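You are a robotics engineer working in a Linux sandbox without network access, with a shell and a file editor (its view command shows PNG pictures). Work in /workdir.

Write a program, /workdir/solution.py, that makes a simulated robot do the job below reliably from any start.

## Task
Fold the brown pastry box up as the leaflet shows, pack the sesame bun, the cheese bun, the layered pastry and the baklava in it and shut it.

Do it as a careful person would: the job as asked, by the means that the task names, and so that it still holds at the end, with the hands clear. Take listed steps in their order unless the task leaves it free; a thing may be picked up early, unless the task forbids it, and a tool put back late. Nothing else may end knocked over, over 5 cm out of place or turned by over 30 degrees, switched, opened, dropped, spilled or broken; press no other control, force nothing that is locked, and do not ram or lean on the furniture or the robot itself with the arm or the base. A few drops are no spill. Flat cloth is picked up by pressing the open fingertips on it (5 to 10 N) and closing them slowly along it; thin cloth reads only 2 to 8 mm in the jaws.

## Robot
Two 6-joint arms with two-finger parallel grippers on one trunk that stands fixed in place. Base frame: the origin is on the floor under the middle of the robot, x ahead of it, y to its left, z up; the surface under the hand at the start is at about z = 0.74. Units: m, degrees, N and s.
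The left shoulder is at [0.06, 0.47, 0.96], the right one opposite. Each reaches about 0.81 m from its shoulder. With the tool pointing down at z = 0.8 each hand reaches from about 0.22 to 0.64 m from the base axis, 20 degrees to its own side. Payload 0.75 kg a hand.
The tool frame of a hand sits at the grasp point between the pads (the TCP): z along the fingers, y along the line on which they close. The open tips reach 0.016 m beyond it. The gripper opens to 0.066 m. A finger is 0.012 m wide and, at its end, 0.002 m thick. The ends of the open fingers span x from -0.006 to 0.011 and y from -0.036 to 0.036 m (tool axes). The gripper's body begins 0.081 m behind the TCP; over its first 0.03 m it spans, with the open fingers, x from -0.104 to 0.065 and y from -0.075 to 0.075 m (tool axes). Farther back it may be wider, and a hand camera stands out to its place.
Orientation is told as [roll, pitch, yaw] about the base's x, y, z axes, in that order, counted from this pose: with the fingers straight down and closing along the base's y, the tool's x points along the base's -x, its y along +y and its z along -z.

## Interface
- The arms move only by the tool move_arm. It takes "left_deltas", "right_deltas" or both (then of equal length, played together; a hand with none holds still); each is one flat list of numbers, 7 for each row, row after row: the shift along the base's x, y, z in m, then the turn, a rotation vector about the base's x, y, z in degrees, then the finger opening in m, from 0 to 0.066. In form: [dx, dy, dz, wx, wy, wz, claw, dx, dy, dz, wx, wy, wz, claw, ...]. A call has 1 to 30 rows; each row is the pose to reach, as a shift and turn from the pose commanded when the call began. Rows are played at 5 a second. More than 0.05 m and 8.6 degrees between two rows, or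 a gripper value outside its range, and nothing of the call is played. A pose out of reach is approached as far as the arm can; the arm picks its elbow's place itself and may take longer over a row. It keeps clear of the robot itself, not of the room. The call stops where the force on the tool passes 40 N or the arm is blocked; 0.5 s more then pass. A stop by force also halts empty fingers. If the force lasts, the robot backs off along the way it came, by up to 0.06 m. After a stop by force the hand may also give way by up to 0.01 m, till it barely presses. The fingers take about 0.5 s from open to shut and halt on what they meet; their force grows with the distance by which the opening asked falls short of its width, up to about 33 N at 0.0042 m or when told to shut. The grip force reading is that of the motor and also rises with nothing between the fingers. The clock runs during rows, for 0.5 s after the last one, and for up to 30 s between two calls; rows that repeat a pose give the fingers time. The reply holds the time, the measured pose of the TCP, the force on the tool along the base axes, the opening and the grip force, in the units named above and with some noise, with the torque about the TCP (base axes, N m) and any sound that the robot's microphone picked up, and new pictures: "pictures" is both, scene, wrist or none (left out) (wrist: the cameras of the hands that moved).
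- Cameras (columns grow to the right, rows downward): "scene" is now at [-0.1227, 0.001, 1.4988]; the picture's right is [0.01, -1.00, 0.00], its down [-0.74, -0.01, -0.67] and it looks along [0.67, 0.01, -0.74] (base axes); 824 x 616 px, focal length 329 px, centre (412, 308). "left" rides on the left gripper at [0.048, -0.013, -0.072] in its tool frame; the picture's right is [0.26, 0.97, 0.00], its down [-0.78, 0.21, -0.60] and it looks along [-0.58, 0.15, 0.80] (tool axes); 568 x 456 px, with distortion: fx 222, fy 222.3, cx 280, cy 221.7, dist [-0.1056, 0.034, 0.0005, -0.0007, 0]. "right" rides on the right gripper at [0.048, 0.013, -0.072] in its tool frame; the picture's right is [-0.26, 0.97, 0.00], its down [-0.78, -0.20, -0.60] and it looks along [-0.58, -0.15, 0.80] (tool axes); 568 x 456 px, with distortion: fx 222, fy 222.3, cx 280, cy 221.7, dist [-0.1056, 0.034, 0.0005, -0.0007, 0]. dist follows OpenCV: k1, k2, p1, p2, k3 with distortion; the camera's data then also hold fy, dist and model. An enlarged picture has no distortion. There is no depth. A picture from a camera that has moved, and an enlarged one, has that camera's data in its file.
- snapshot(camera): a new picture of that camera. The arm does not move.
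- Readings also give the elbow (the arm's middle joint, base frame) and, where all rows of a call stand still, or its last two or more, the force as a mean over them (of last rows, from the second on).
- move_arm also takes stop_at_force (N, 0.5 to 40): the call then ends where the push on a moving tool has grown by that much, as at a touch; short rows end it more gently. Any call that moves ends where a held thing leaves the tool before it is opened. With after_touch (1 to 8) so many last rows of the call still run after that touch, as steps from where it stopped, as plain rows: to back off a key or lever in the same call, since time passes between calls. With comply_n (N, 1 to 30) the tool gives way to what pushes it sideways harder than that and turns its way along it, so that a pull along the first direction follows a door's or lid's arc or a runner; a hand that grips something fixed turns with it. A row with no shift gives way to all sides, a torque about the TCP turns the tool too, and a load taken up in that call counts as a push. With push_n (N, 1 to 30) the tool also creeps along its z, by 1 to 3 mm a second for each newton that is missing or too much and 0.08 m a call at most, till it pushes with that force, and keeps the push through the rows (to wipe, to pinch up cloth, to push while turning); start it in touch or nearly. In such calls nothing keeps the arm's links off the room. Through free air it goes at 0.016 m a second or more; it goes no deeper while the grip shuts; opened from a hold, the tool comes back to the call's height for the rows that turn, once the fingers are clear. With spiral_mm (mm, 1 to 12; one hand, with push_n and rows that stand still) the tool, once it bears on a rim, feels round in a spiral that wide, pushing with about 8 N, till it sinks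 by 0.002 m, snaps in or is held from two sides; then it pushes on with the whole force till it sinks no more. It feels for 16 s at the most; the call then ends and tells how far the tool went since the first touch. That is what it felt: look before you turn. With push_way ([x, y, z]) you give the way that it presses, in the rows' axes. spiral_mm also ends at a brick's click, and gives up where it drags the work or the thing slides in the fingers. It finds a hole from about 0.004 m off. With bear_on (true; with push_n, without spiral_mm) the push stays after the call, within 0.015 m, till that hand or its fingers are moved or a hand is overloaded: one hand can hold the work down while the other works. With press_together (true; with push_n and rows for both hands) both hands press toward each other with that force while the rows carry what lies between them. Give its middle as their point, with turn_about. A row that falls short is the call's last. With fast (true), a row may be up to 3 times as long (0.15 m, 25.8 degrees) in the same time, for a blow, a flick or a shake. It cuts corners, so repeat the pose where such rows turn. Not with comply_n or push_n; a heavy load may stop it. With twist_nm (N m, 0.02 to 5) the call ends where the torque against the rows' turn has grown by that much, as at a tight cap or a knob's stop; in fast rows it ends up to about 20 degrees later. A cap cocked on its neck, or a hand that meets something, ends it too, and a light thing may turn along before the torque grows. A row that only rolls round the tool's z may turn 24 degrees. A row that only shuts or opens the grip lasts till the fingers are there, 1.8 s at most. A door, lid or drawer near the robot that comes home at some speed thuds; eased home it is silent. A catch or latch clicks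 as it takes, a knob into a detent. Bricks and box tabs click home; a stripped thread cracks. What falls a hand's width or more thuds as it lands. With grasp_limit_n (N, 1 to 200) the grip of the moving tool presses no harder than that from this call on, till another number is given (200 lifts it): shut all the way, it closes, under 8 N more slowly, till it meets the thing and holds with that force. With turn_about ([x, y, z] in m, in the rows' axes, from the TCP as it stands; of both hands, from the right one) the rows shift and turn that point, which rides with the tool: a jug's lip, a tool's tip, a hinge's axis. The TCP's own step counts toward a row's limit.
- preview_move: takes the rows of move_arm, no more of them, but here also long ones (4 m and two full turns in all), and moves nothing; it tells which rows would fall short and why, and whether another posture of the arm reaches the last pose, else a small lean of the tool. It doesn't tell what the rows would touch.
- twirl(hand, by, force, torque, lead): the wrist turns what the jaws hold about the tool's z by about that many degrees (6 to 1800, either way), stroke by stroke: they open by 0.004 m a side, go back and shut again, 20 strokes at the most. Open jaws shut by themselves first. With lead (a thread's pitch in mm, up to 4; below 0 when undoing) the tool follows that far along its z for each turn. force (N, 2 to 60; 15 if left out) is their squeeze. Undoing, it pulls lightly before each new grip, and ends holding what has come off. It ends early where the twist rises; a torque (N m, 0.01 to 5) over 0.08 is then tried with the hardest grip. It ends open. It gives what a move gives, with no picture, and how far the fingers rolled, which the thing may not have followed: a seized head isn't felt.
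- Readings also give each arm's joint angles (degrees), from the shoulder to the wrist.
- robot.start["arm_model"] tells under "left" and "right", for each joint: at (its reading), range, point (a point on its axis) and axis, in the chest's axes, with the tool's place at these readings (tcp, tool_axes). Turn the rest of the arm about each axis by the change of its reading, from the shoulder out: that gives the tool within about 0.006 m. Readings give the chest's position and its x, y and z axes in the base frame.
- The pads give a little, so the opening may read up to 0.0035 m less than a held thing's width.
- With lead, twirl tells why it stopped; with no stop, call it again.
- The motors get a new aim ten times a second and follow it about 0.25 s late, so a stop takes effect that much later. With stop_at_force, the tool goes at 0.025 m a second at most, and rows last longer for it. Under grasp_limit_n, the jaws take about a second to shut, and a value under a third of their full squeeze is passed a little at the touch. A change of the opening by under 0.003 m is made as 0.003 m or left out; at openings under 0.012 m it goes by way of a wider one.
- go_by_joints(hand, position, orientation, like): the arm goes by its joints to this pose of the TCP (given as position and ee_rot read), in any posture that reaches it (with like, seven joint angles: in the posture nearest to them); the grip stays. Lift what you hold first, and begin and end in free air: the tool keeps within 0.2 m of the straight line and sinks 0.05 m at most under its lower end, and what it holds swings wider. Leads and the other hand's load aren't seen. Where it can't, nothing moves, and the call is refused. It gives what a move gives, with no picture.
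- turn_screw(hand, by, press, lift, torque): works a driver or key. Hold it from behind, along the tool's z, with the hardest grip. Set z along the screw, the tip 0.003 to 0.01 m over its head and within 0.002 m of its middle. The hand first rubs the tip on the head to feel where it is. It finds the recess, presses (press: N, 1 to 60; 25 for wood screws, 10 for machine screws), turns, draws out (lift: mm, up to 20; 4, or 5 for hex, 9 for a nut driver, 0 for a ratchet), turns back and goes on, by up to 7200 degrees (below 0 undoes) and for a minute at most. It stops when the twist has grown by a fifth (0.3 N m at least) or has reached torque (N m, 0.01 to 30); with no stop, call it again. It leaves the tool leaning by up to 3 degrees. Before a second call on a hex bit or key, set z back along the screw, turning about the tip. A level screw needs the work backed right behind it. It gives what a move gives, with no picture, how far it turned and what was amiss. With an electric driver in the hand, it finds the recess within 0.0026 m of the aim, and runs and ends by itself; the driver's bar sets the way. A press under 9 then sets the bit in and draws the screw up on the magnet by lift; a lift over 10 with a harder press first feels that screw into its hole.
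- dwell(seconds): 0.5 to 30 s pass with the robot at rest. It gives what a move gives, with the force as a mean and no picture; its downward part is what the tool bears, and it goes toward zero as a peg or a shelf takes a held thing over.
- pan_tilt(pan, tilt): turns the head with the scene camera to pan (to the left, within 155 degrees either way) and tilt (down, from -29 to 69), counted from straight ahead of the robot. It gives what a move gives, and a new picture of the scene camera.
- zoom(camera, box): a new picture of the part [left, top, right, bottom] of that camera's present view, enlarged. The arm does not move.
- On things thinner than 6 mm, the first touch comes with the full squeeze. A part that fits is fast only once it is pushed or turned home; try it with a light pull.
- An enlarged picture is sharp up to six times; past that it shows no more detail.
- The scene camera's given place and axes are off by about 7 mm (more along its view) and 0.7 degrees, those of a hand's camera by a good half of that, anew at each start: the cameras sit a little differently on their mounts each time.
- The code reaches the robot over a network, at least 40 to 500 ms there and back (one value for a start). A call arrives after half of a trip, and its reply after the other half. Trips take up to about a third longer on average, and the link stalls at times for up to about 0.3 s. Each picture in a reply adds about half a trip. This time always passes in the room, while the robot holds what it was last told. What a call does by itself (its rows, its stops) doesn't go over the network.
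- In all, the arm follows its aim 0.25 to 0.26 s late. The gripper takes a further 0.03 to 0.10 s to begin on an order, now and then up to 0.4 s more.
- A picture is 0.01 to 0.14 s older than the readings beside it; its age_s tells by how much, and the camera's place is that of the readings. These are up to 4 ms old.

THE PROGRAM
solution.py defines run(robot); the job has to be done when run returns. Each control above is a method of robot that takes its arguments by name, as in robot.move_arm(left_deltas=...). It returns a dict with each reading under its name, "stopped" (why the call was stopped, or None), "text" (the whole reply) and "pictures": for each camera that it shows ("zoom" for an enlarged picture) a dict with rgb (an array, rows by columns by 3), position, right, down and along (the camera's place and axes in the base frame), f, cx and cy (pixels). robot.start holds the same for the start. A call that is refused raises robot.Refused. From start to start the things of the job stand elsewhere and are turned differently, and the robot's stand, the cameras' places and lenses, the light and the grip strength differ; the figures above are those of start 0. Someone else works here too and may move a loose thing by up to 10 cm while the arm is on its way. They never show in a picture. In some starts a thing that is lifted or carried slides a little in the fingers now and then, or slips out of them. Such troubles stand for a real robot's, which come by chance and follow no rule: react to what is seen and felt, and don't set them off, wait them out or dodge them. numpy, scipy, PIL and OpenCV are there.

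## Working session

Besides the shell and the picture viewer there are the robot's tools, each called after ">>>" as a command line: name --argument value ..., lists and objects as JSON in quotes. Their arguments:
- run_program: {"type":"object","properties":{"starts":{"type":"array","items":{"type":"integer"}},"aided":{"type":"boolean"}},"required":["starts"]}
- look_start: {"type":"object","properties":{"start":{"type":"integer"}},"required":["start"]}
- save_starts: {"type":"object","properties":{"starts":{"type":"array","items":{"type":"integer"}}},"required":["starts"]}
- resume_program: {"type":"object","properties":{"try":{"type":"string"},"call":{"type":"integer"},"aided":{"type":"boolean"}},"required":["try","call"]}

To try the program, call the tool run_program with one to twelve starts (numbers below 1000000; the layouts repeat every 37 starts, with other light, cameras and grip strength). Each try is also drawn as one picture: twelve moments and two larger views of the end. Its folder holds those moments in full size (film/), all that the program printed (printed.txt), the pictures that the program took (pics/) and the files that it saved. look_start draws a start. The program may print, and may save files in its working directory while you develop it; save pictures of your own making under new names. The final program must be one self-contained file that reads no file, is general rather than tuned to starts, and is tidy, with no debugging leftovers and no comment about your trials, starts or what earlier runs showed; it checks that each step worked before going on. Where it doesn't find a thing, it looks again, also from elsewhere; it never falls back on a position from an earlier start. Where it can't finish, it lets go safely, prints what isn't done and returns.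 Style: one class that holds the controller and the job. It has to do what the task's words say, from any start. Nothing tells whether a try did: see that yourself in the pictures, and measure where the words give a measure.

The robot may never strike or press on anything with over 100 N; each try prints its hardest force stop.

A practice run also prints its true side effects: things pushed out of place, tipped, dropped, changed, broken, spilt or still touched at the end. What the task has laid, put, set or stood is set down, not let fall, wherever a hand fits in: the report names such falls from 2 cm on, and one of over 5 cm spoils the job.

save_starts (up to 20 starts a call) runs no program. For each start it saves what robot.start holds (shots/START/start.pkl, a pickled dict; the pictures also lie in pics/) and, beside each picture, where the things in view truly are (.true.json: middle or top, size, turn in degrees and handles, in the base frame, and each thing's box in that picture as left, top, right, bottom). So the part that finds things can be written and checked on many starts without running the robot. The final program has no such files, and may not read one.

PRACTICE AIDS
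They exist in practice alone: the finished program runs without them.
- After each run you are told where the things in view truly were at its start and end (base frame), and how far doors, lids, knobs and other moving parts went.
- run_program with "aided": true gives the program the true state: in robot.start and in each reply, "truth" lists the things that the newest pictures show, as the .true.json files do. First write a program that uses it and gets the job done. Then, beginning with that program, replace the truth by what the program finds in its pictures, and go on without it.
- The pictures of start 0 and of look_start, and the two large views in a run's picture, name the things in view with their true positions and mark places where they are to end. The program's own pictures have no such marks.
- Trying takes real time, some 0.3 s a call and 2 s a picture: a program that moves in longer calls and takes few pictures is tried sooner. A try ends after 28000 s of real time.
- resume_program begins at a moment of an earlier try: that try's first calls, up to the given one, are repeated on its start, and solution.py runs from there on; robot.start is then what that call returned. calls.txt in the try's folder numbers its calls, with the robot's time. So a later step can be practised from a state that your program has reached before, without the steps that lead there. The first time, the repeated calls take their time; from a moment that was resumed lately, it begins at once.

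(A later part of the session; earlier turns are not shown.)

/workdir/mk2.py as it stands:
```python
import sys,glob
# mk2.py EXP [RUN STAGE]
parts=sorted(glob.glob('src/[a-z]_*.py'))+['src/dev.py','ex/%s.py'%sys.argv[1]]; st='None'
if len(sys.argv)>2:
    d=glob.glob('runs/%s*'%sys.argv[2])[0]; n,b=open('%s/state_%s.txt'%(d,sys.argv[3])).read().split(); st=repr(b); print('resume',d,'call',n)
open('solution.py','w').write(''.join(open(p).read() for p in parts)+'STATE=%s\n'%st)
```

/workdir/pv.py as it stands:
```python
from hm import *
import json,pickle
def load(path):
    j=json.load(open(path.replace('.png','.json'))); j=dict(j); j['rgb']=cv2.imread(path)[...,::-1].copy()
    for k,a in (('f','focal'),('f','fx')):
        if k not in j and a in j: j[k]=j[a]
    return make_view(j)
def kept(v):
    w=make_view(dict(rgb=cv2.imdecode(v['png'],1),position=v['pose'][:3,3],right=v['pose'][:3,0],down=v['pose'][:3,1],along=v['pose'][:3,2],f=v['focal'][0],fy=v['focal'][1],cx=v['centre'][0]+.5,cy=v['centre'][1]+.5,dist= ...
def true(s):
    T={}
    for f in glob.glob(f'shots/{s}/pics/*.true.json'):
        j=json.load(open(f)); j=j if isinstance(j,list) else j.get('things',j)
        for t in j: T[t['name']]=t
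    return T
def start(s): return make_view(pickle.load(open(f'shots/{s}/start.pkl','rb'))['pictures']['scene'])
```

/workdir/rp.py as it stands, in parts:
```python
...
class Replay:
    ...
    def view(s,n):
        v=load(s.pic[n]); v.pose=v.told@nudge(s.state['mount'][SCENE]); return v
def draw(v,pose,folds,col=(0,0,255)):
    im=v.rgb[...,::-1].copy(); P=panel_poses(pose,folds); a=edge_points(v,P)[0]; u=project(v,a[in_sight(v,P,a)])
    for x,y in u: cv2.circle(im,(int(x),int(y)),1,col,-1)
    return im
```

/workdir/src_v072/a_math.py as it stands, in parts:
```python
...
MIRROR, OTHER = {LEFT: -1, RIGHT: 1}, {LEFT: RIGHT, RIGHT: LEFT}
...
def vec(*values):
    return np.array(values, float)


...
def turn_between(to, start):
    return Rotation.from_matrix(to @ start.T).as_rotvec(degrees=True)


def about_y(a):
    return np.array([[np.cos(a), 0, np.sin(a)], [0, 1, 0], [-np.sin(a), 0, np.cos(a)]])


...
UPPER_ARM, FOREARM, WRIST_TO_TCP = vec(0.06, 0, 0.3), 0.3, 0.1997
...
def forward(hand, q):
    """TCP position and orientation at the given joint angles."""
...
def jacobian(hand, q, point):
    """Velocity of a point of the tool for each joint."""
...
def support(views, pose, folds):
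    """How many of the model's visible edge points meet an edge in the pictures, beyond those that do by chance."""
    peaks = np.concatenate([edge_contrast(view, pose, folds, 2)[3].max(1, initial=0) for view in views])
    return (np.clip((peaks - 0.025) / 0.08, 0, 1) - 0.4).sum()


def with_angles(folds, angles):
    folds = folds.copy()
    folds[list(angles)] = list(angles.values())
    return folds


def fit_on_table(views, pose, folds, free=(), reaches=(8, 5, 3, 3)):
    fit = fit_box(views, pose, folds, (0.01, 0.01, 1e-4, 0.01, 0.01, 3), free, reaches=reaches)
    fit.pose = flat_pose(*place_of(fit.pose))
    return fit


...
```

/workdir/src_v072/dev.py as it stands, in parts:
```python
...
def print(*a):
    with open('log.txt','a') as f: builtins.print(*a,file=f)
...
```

```bash
cd /workdir && cat runs/075_start1/log.txt | cut -c1-400; cat > t34.py <<'EOF'
from hm import *
import pickle
np.set_printoptions(precision=2)
D={r:pickle.load(open('runs/075_start%s/rec.pkl'%r,'rb')) for r in ('1','7','19')}
def J6(h,q):
    p,R=forward(h,q); J=np.zeros((6,6))
    for i in range(6):
        d=np.zeros(6); d[i]=1e-5; p2,R2=forward(h,q+d); J[:3,i]=(p2-p)/1e-5; J[3:,i]=np.radians(turn_between(R2,R))/1e-5
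    return J
def feats(h,q):
    w=jacobian(h,q,vec(0,0,-WRIST_TO_TCP))[2]; t=jacobian(h,q,vec(0,0,0))[2]; x=jacobian(h,q,vec(1,0,0))[2]-t
    e=-(about_y(q[1])@UPPER_ARM)[0]
    return w,(t-w),x,e
if __name__=='__main__':
  for r,(rec,q0) in D.items():
    for h in MIRROR:
        R=[x for x in rec if x[0]==h]
        E=np.array([(forward(h,x[4])[0]-forward(h,x[2])[0])*1e3 for x in R]); dq=np.degrees([x[4]-x[2] for x in R])
        print(r,h,'mean',E.mean(0),'sd',E.std(0),'dq',dq.mean(0),dq.std(0))
        for tag in ('travel','down','slow','up'):
            k=[x[1]==tag for x in R]; print('     ',tag,E[k].mean(0),E[k].std(0))
EOF
python3 t34.py
```

```text
t: 277.4
left_position: [0.3009, 0.5242, 1.0471]
left_ee_rot: [-1.1, -1.5, 44.7]
left_ft_force: [-0.4, 0.2, 0.5]
left_mean force: [-0.03, -0.19, -0.1]
left_torque: [0.01, 0.02, 0.02]
left_grip_width: 0.0301
left_gripper_force: 0.1
left_joint angles: [-12.8, -22.4, 0.0, 115.0, 0.2, 85.6, 31.9]
left_elbow: [0.002, 0.457, 1.2599]
right_position: [0.3024, -0.5186, 1.043]
right_ee_rot: [0.4, 0.1, 45.5]
right_ft_force: [-3.0, 2.0, -2.4]
right_mean force: [-2.44, 1.06, -2.42]
right_torque: [-0.01, -0.06, -0.05]
right_grip_width: 0.0301
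right_gripper_force: 0.0
right_joint angles: [-11.4, -20.8, 0.0, 114.4, 0.1, 86.7, -56.9]
right_elbow: [0.0101, -0.46, 1.262]
left joints allow a turn about the tool's z of: [200.0, -140.0]
chest position: [-0.0001, 0.0001, 0.9602]
chest axes: [[1.0, 0.0, 0.0], [0.0, 1.0, 0.0], [0.0, 0.0, 1.0]]
head pan, tilt: [-19.4, 49.3]
1 left mean [-0.53  0.01 -2.55] sd [0.99 0.87 1.95] dq [-0.01  0.07  0.62  0.2  -0.83 -0.68] [0.2  0.48 0.36 0.85 0.44 1.06]
      travel [-0.34  0.11 -2.46] [0.8  0.77 1.71]
      down [-0.8   0.09 -4.58] [1.13 0.91 1.2 ]
      slow [-0.38 -0.05 -2.32] [0.74 0.8  1.73]
      up [-0.39 -0.16 -0.81] [1.03 0.92 0.99]
1 right mean [-0.43  0.03 -0.99] sd [1.03 0.87 1.84] dq [-0.01 -0.05  0.36  0.   -0.49 -0.2 ] [0.16 0.41 0.31 0.47 0.25 0.58]
      travel [-0.42  0.06 -0.72] [0.99 0.81 1.68]
      down [-0.43  0.35 -2.45] [0.82 0.92 0.9 ]
      slow [-0.11  0.18 -0.87] [1.12 0.66 2.2 ]
      up [-0.6  -0.37  0.15] [0.78 0.94 1.37]
7 left mean [-0.38  0.23 -2.42] sd [0.83 0.69 1.8 ] dq [ 0.02  0.02  0.59  0.15 -0.85 -0.48] [0.13 0.39 0.22 0.68 0.27 0.78]
      travel [-0.42 -0.27 -2.47] [0.95 0.54 1.51]
      down [-0.72  0.5  -4.26] [0.59 0.41 0.91]
      slow [-0.38  0.41 -2.58] [0.71 0.73 1.4 ]
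      up [ 0.16  0.36 -0.55] [0.68 0.73 1.08]
7 right mean [ 0.03  0.2  -1.37] sd [1.07 0.68 1.83] dq [ 0.02  0.02  0.31  0.22 -0.56 -0.56] [0.12 0.38 0.32 0.47 0.28 0.59]
      travel [ 0.01  0.29 -1.86] [0.99 0.46 2.05]
      down [ 0.44  0.37 -2.87] [0.6  0.8  1.37]
      slow [ 0.38  0.26 -0.76] [1.18 0.66 1.19]
      up [-0.46 -0.01 -0.09] [0.86 0.67 1.34]
19 left mean [-0.13 -0.32 -2.44] sd [0.94 0.88 1.64] dq [ 0.01  0.05  0.45  0.01 -0.79 -0.3 ] [0.13 0.35 0.29 0.39 0.25 0.48]
      travel [ 0.06 -0.36 -2.62] [0.8  0.75 1.29]
      down [-0.17 -0.15 -3.59] [0.76 0.9  0.54]
      slow [ 0.03 -0.33 -2.92] [0.7  0.76 1.86]
      up [-0.24 -0.35 -0.59] [1.15 1.08 0.82]
19 right mean [-0.42  0.18 -1.81] sd [0.96 0.8  1.78] dq [ 0.07  0.    0.42  0.11 -0.62 -0.39] [0.16 0.38 0.34 0.55 0.3  0.67]
      travel [-0.46  0.45 -1.72] [0.92 0.81 2.08]
      down [-0.41  0.39 -3.14] [0.68 0.82 0.87]
      slow [-0.4   0.08 -2.35] [0.59 0.78 1.19]
      up [-0.05 -0.22 -0.09] [0.96 0.64 1.16]
```

```bash
cd /workdir && cat > t35.py <<'EOF'
from t34 import *
from scipy.optimize import least_squares
rows=[]; keys=[]
for r,(rec,q0) in D.items():
    for h in MIRROR:
        keys.append((r,h)); prev=None
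        for x in rec:
            if x[0]!=h: continue
            q=x[4]; J=J6(h,q); R=forward(h,q)[1]; B=np.eye(6); B[3:,3:]=R
            rows.append(dict(k=len(keys)-1,h=h,tag=x[1],y=x[4]-x[3],lag=x[5],J=J,Ji=np.linalg.inv(J)@B,f=feats(h,q),q=q,goal=x[2]))
def model(P,r,rot=True):
    w,t,x,e=r['f']
    s=-(np.r_[0,P[0],P[1],0,0,0]*w+np.r_[0,P[2:6],0]*t+np.r_[0,P[6:11]]*x+np.r_[0,P[11],0,0,0,0]*e)
    fr=P[12:18]+np.r_[0,P[18:20],0,0,0]*np.abs(s)
    d=P[20+6*r['k']:26+6*r['k']]*np.r_[[1e-3]*3,[np.radians(1)*rot]*3]
    return np.radians(s-fr*r['lag'])+r['Ji']@d
for rot in (1,0):
    def res(P):
        out=[]
        for r in rows:
            e=r['J']@(r['y']-model(P,r,rot)); out.append(np.r_[e[:3]*1e3,np.degrees(e[3:])*2])
        return np.r_[np.concatenate(out),P*1e-3]
    s=least_squares(res,np.r_[np.ones(20)*.3,np.zeros(36)],loss='soft_l1'); P=s.x
    print('w',P[:2],'t',P[2:6],'x',P[6:11],'e',P[11],'fr',P[12:18],'frs',P[18:20]); 
    for i,k in enumerate(keys): print(k,P[20+6*i:26+6*i], 'start read-cmd',np.degrees(D[k[0]][1][k[1]][0]-D[k[0]][1][k[1]][1]))
    E=s.fun[:6*len(rows)].reshape(-1,6); print('sd',E.std(0))
    for tag in ('travel','down','slow','up'):
        k=[r['tag']==tag for r in rows]; print('     ',tag,E[k].mean(0),E[k].std(0))
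EOF
python3 t35.py
```

```text
w [1.97 1.82] t [0.55 0.89 2.41 1.26] x [-0.03 -0.02  0.    0.02 -0.02] e 1.1723239539430894 fr [0.24 0.14 0.29 0.1  0.05 0.27] frs [0.49 0.28]
('1', 'left') [-0.61  0.1  -4.56  0.23 -0.04  0.4 ] start read-cmd [-0.01  0.6   2.35  0.07 -1.6  -0.41]
('1', 'right') [-0.52 -0.07 -2.74 -0.02  0.06 -0.12] start read-cmd [-0.03  0.73  0.86  0.07 -0.46 -0.15]
('7', 'left') [-0.51  0.25 -4.1   0.12 -0.1   0.29] start read-cmd [ 0.04  0.87  1.31 -0.05 -0.97 -0.26]
('7', 'right') [ 0.02  0.14 -3.55 -0.01 -0.01 -0.25] start read-cmd [ 0.03  0.87  1.   -0.02 -0.59 -0.18]
('19', 'left') [-0.16 -0.26 -4.06  0.15 -0.08  0.31] start read-cmd [ 0.01  0.92  1.47  0.01 -1.03 -0.29]
('19', 'right') [-0.47  0.15 -3.63 -0.03 -0.09 -0.26] start read-cmd [ 0.01  0.83  1.11 -0.   -0.78 -0.19]
sd [0.89 0.76 0.82 0.28 0.29 0.33]
      travel [-0.06  0.01  0.    0.04 -0.   -0.01] [0.86 0.74 0.74 0.26 0.32 0.31]
      down [-0.02  0.19  0.17  0.02  0.02  0.01] [0.8  0.7  0.65 0.26 0.24 0.35]
      slow [-0.    0.04 -0.32  0.02  0.1  -0.05] [0.81 0.73 0.92 0.31 0.32 0.32]
      up [ 0.09 -0.17  0.03 -0.11 -0.01  0.05] [0.98 0.82 0.84 0.25 0.28 0.31]
w [1.9  1.73] t [0.59 0.86 2.34 1.17] x [-0.03 -0.03  0.06  0.04  0.38] e 1.2685621598155956 fr [0.24 0.15 0.3  0.1  0.06 0.26] frs [0.48 0.26]
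('1', 'left') [-0.74  0.18 -4.75 -0.   -0.    0.  ] start read-cmd [-0.01  0.6   2.35  0.07 -1.6  -0.41]
('1', 'right') [-0.66 -0.13 -2.93  0.    0.    0.  ] start read-cmd [-0.03  0.73  0.86  0.07 -0.46 -0.15]
('7', 'left') [-0.65  0.31 -4.28  0.    0.    0.  ] start read-cmd [ 0.04  0.87  1.31 -0.05 -0.97 -0.26]
('7', 'right') [-0.12  0.06 -3.76  0.    0.   -0.  ] start read-cmd [ 0.03  0.87  1.   -0.02 -0.59 -0.18]
('19', 'left') [-0.29 -0.21 -4.27  0.   -0.    0.  ] start read-cmd [ 0.01  0.92  1.47  0.01 -1.03 -0.29]
('19', 'right') [-0.6   0.08 -3.84  0.    0.    0.  ] start read-cmd [ 0.01  0.83  1.11 -0.   -0.78 -0.19]
sd [0.89 0.77 0.82 0.33 0.36 0.58]
      travel [-0.06  0.02 -0.   -0.01 -0.04 -0.16] [0.87 0.73 0.75 0.32 0.37 0.58]
      down [-0.02  0.19  0.17 -0.03 -0.02 -0.13] [0.81 0.69 0.65 0.29 0.3  0.63]
      slow [ 0.    0.04 -0.3  -0.03  0.06 -0.19] [0.81 0.74 0.92 0.38 0.4  0.56]
      up [ 0.09 -0.17  0.01 -0.16 -0.05 -0.09] [0.98 0.81 0.84 0.31 0.33 0.53]
```

```bash
cd /workdir && cat > t36.py <<'EOF'
from t34 import *
from scipy.optimize import least_squares
rows=[]; keys=[]
for r,(rec,q0) in D.items():
    for h in MIRROR:
        keys.append((r,h))
        for x in rec:
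            if x[0]!=h: continue
            q=x[4]; J=J6(h,q); R=forward(h,q)[1]; B=np.eye(6); B[3:,3:]=R
            rows.append(dict(k=len(keys)-1,h=h,tag=x[1],y=x[4]-x[3],lag=x[5],J=J,Ji=np.linalg.inv(J)@B,f=jacobian(h,q,vec(0,0,-.12))[2],e=(about_y(q[1])@UPPER_ARM)[0],q=q,goal=x[2]))
def sf(P,f,e,use):
    s=-np.r_[0,P[:4],0]*f+np.r_[0,P[4]*use,0,0,0,0]*e
    return s,P[5:11]+np.r_[0,P[11:13],0,0,0]*np.abs(s)
for use in (1,0):
    def res(P):
        out=[]
        for r in rows:
            s,fr=sf(P,r['f'],r['e'],use); d=P[13+6*r['k']:19+6*r['k']]*np.r_[[1e-3]*3,[np.radians(1)]*3]
            e=r['J']@(r['y']-np.radians(s-fr*r['lag'])-r['Ji']@d); out.append(np.r_[e[:3]*1e3,np.degrees(e[3:])*2])
        return np.r_[np.concatenate(out),P*1e-3]
    s=least_squares(res,np.r_[np.ones(13)*.3,np.zeros(36)],loss='soft_l1'); P=s.x
    print('sag',P[:5],'fr',P[5:11],P[11:13]); E=s.fun[:6*len(rows)].reshape(-1,6); print('sd',E.std(0))
    for i,(r,h) in enumerate(keys):
        q,qc=D[r][1][h]; sg,fr=sf(P,jacobian(h,q,vec(0,0,-.12))[2],(about_y(q[1])@UPPER_ARM)[0],use)
        true=forward(h,qc)[0]+P[13+6*i:16+6*i]*1e-3
        print(r,h,P[13+6*i:19+6*i],'cmd-read',(true-forward(h,q)[0])*1e3,[ (true-forward(h,q-np.radians(sg-np.clip(sg,-fr*k,fr*k)))[0])*1e3 for k in (0,.5,1)])
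EOF
python3 t36.py
```

```text
sag [1.9  1.87 6.15 3.22 1.25] fr [0.24 0.16 0.29 0.1  0.05 0.27] [0.47 0.28]
sd [0.88 0.76 0.85 0.28 0.29 0.33]
1 left [-0.62  0.09 -4.64  0.23 -0.03  0.4 ] cmd-read [ 0.08 -0.69 13.24] [array([-0.55,  0.29, -2.16]), array([-0.31, -0.09,  2.7 ]), array([-0.03, -0.52,  7.56])]
1 right [-0.52 -0.07 -2.84 -0.03  0.07 -0.12] cmd-read [0.91 0.36 5.92] [array([-0.74, -0.21, -1.01]), array([-0.08,  0.02,  1.57]), array([0.63, 0.26, 4.14])]
7 left [-0.51  0.26 -4.23  0.12 -0.09  0.29] cmd-read [ 0.66 -1.04  9.58] [array([-0.48,  0.47, -2.  ]), array([-0.03, -0.13,  1.86]), array([ 0.45, -0.76,  5.71])]
7 right [ 0.03  0.15 -3.6  -0.02  0.   -0.25] cmd-read [ 0.03 -0.09  7.75] [array([-0.19, -0.36, -1.55]), array([-0.06, -0.19,  1.68]), array([0.11, 0.  , 4.91])]
19 left [-0.13 -0.27 -4.19  0.15 -0.07  0.31] cmd-read [ 0.81 -1.33 11.43] [array([-0.1 , -0.05, -1.83]), array([ 0.26, -0.55,  2.48]), array([ 0.65, -1.1 ,  6.77])]
19 right [-0.46  0.16 -3.74 -0.03 -0.08 -0.25] cmd-read [1.38 1.16 7.94] [array([-0.49,  0.03, -1.64]), array([0.26, 0.48, 1.68]), array([1.04, 0.95, 4.98])]
sag [2.64 1.47 5.71 3.12 0.  ] fr [0.24 0.03 0.29 0.1  0.05 0.27] [0.53 0.34]
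sd [0.9  0.77 0.88 0.29 0.3  0.32]
1 left [-0.96  0.39 -4.23  0.24 -0.04  0.4 ] cmd-read [-0.26 -0.4  13.64] [array([-0.68,  0.26, -2.02]), array([-0.44, -0.12,  2.81]), array([-0.17, -0.53,  7.6 ])]
1 right [-0.88 -0.33 -2.42 -0.02  0.05 -0.12] cmd-read [0.55 0.1  6.34] [array([-0.45, -0.24, -1.12]), array([ 0.21, -0.02,  1.48]), array([0.87, 0.21, 4.03])]
7 left [-0.86  0.58 -3.8   0.13 -0.12  0.29] cmd-read [ 0.32 -0.73 10.  ] [array([-0.5 ,  0.35, -2.02]), array([-0.05, -0.24,  1.83]), array([ 0.41, -0.85,  5.63])]
7 right [-0.33 -0.19 -3.18 -0.02 -0.01 -0.25] cmd-read [-0.33 -0.43  8.17] [array([-0.12, -0.17, -1.66]), array([ 0.01, -0.02,  1.59]), array([0.16, 0.16, 4.81])]
19 left [-0.5   0.07 -3.73  0.16 -0.08  0.31] cmd-read [ 0.44 -0.98 11.89] [array([-0.18, -0.11, -1.76]), array([ 0.17, -0.61,  2.53]), array([ 0.54, -1.14,  6.78])]
19 right [-0.77 -0.17 -3.34 -0.04 -0.09 -0.26] cmd-read [1.07 0.83 8.34] [array([-0.29,  0.01, -1.73]), array([0.45, 0.46, 1.59]), array([1.18, 0.9 , 4.83])]
```

```bash
cd /workdir && cat > t37.py <<'EOF'
from rp import *
ims=[]
for run,n in (('074_start1/',96),('074_start13',None),('074_start16',161)):
    R=Replay(run)
    if n is None: n=[k for k,v in R.looks.items() if v[0]=='look:check' and 15<v[2][8]<25][0]
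    v=R.view(n); tag,pose,f,e=R.looks[n]
    fit=fit_on_table([v],pose,f,reaches=(12,8,5,3,3)); print(run,n,f[8],e[8],'q',fit.quality)
    print([ (a,int(support([v],fit.pose,with_angles(f,{8:a})))) for a in range(0,100,4)])
    ims.append(draw(v,fit.pose,f)[150:600,100:760])
cv2.imwrite('m.png',np.vstack([np.hstack(ims[:2]),np.hstack([ims[2],ims[2]*0])]))
EOF
python3 t37.py
```

```text
Traceback (most recent call last):
  File "/workdir/t37.py", line 4, in <module>
    R=Replay(run)
  File "/workdir/rp.py", line 7, in __init__
    s.d=d=glob.glob('runs/%s*'%run)[0]; calls=[l.split() for l in open(d+'/calls.txt')]
                                                                  ~~~~^^^^^^^^^^^^^^^^
NotADirectoryError: [Errno 20] Not a directory: 'runs/074_start1/log.txt/calls.txt'
```

View /workdir/m.png

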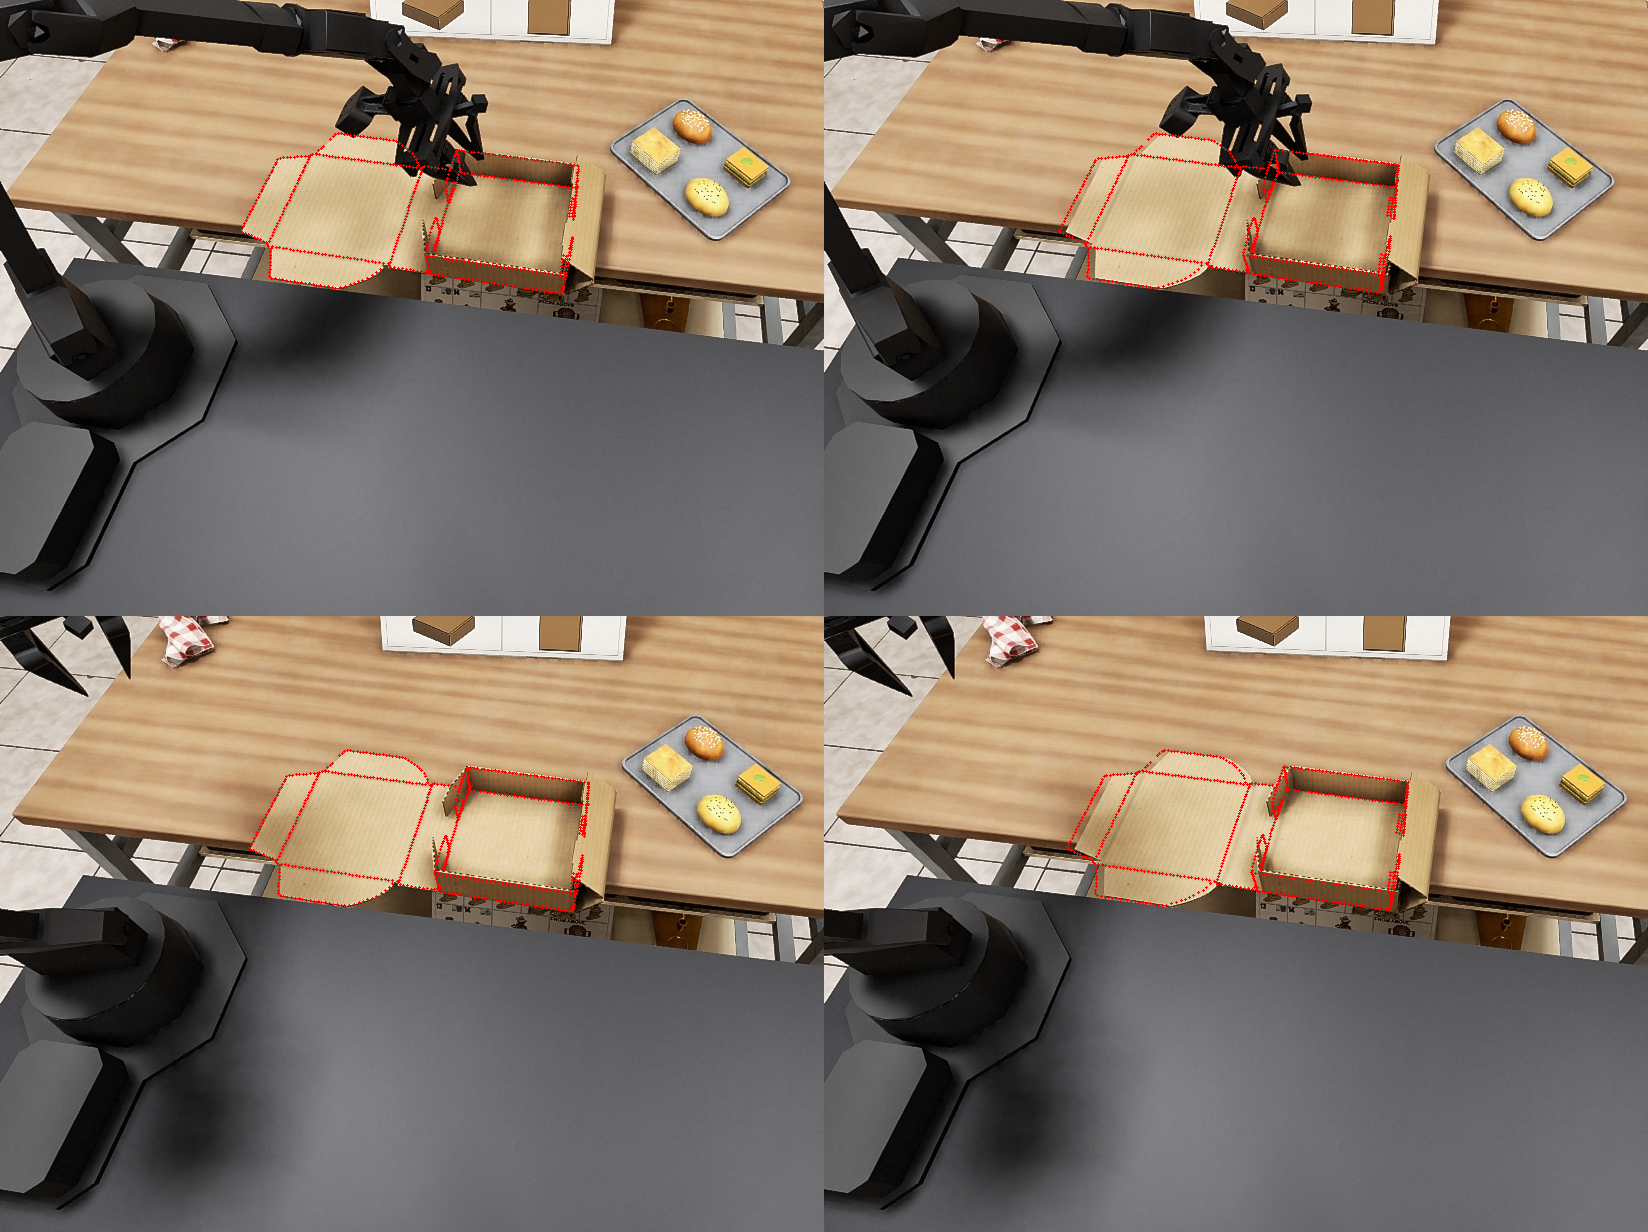

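```bash
cd /workdir && sed -i "s#glob.glob('runs/%s\*'%run)\[0\]#'runs/'+run#" rp.py && sed -i "s#074_start1/#074_start1#" t37.py && sed -i "s#glob.glob('runs/%s\*'%sys.argv\[2\])\[0\]#'runs/'+sys.argv[2]#" mk2.py && python3 t37.py
```

```text
074_start1 96 20.0 58.0 q 0.8560271
[(0, 263), (4, 262), (8, 263), (12, 264), (16, 265), (20, 265), (24, 254), (28, 252), (32, 251), (36, 253), (40, 253), (44, 252), (48, 250), (52, 262), (56, 282), (60, 284), (64, 250), (68, 243), (72, 240), (76, 240), (80, 238), (84, 235), (88, 232), (92, 229), (96, 225)]
074_start13 96 20.0 58.0 q 0.91486245
[(0, 262), (4, 262), (8, 262), (12, 265), (16, 265), (20, 265), (24, 263), (28, 249), (32, 247), (36, 248), (40, 249), (44, 250), (48, 250), (52, 249), (56, 273), (60, 289), (64, 259), (68, 243), (72, 238), (76, 238), (80, 237), (84, 233), (88, 231), (92, 230), (96, 226)]
074_start16 161 77.0 51.0 q 0.9575147
[(0, 242), (4, 239), (8, 235), (12, 238), (16, 239), (20, 240), (24, 239), (28, 263), (32, 265), (36, 267), (40, 272), (44, 298), (48, 307), (52, 311), (56, 314), (60, 316), (64, 314), (68, 312), (72, 310), (76, 306), (80, 304), (84, 286), (88, 252), (92, 246), (96, 242)]
```

View /workdir/m.png

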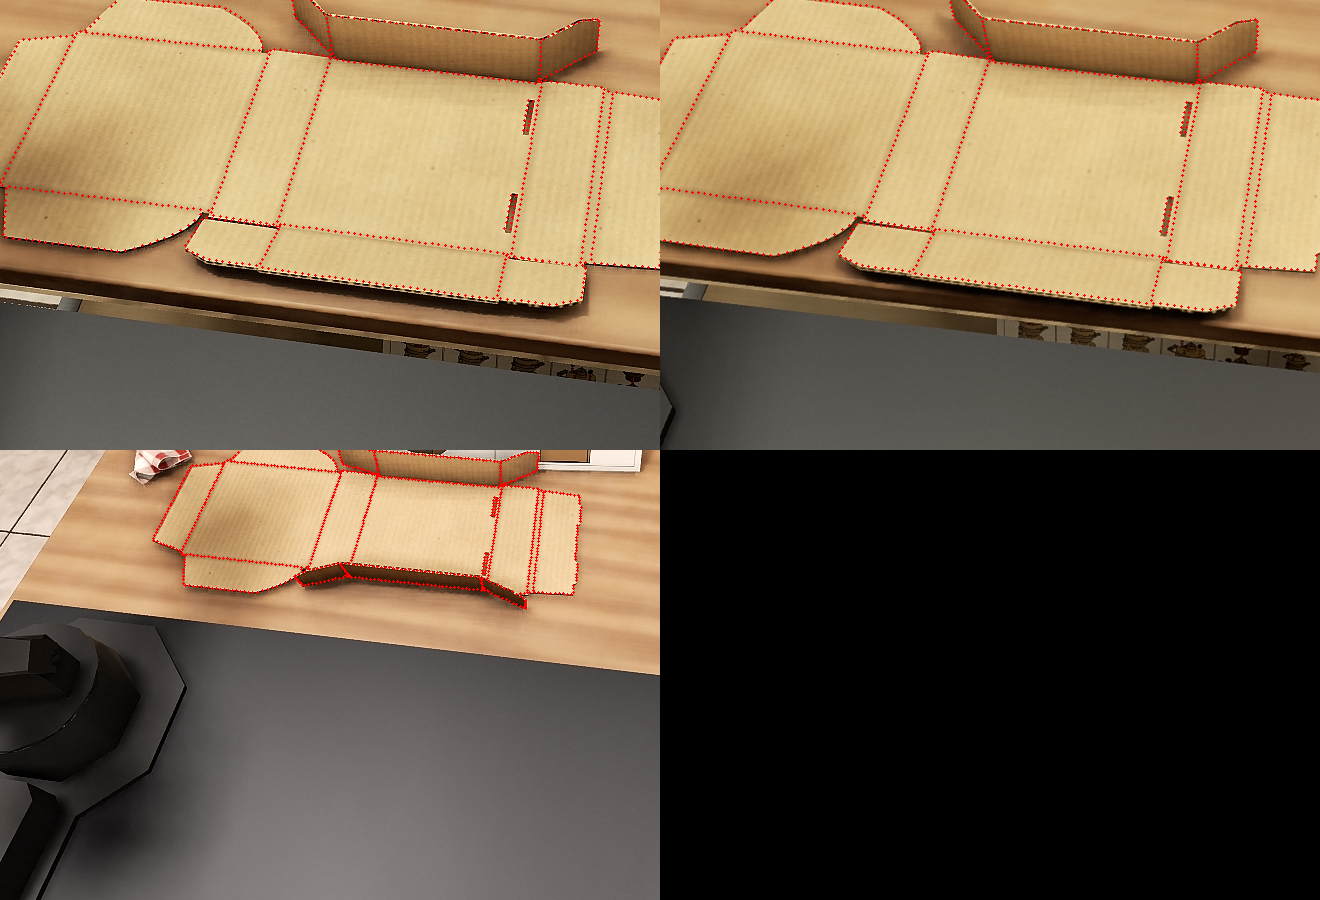

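```bash
cd /workdir && ls && wc -l src/*.py
```

```text
__pycache__
an1.py
an2.py
cam.py
dry.py
err007.pkl
ex
hm.py
lg.sh
lg2.sh
lg3.sh
lib0.py
lib1.py
m.png
mk.py
mk.sh
mk2.py
mont.py
pics
pv.py
rp.py
runs
shots
solution.py
src
src_old1
src_v072
st1.py
start0
summ.py
t1.py
t10.py
t11.py
t12.py
t13.py
t14.py
t15.py
t16.py
t17.py
t18.py
t19.py
t2.py
t20.py
t21.py
t22.py
t23.py
t24.py
t25.py
t26.py
t27.py
t28.py
t29.py
t3.py
t30.py
t31.py
t32.py
t33.py
t34.py
t35.py
t36.py
t37.py
t4.py
t5.py
t6.py
t7.py
t8.py
t9.py
vis.py
  519 src/a_math.py
   90 src/b_pastry.py
  425 src/c_ctrl.py
  631 src/d_job.py
   87 src/dev.py
 1752 total
```

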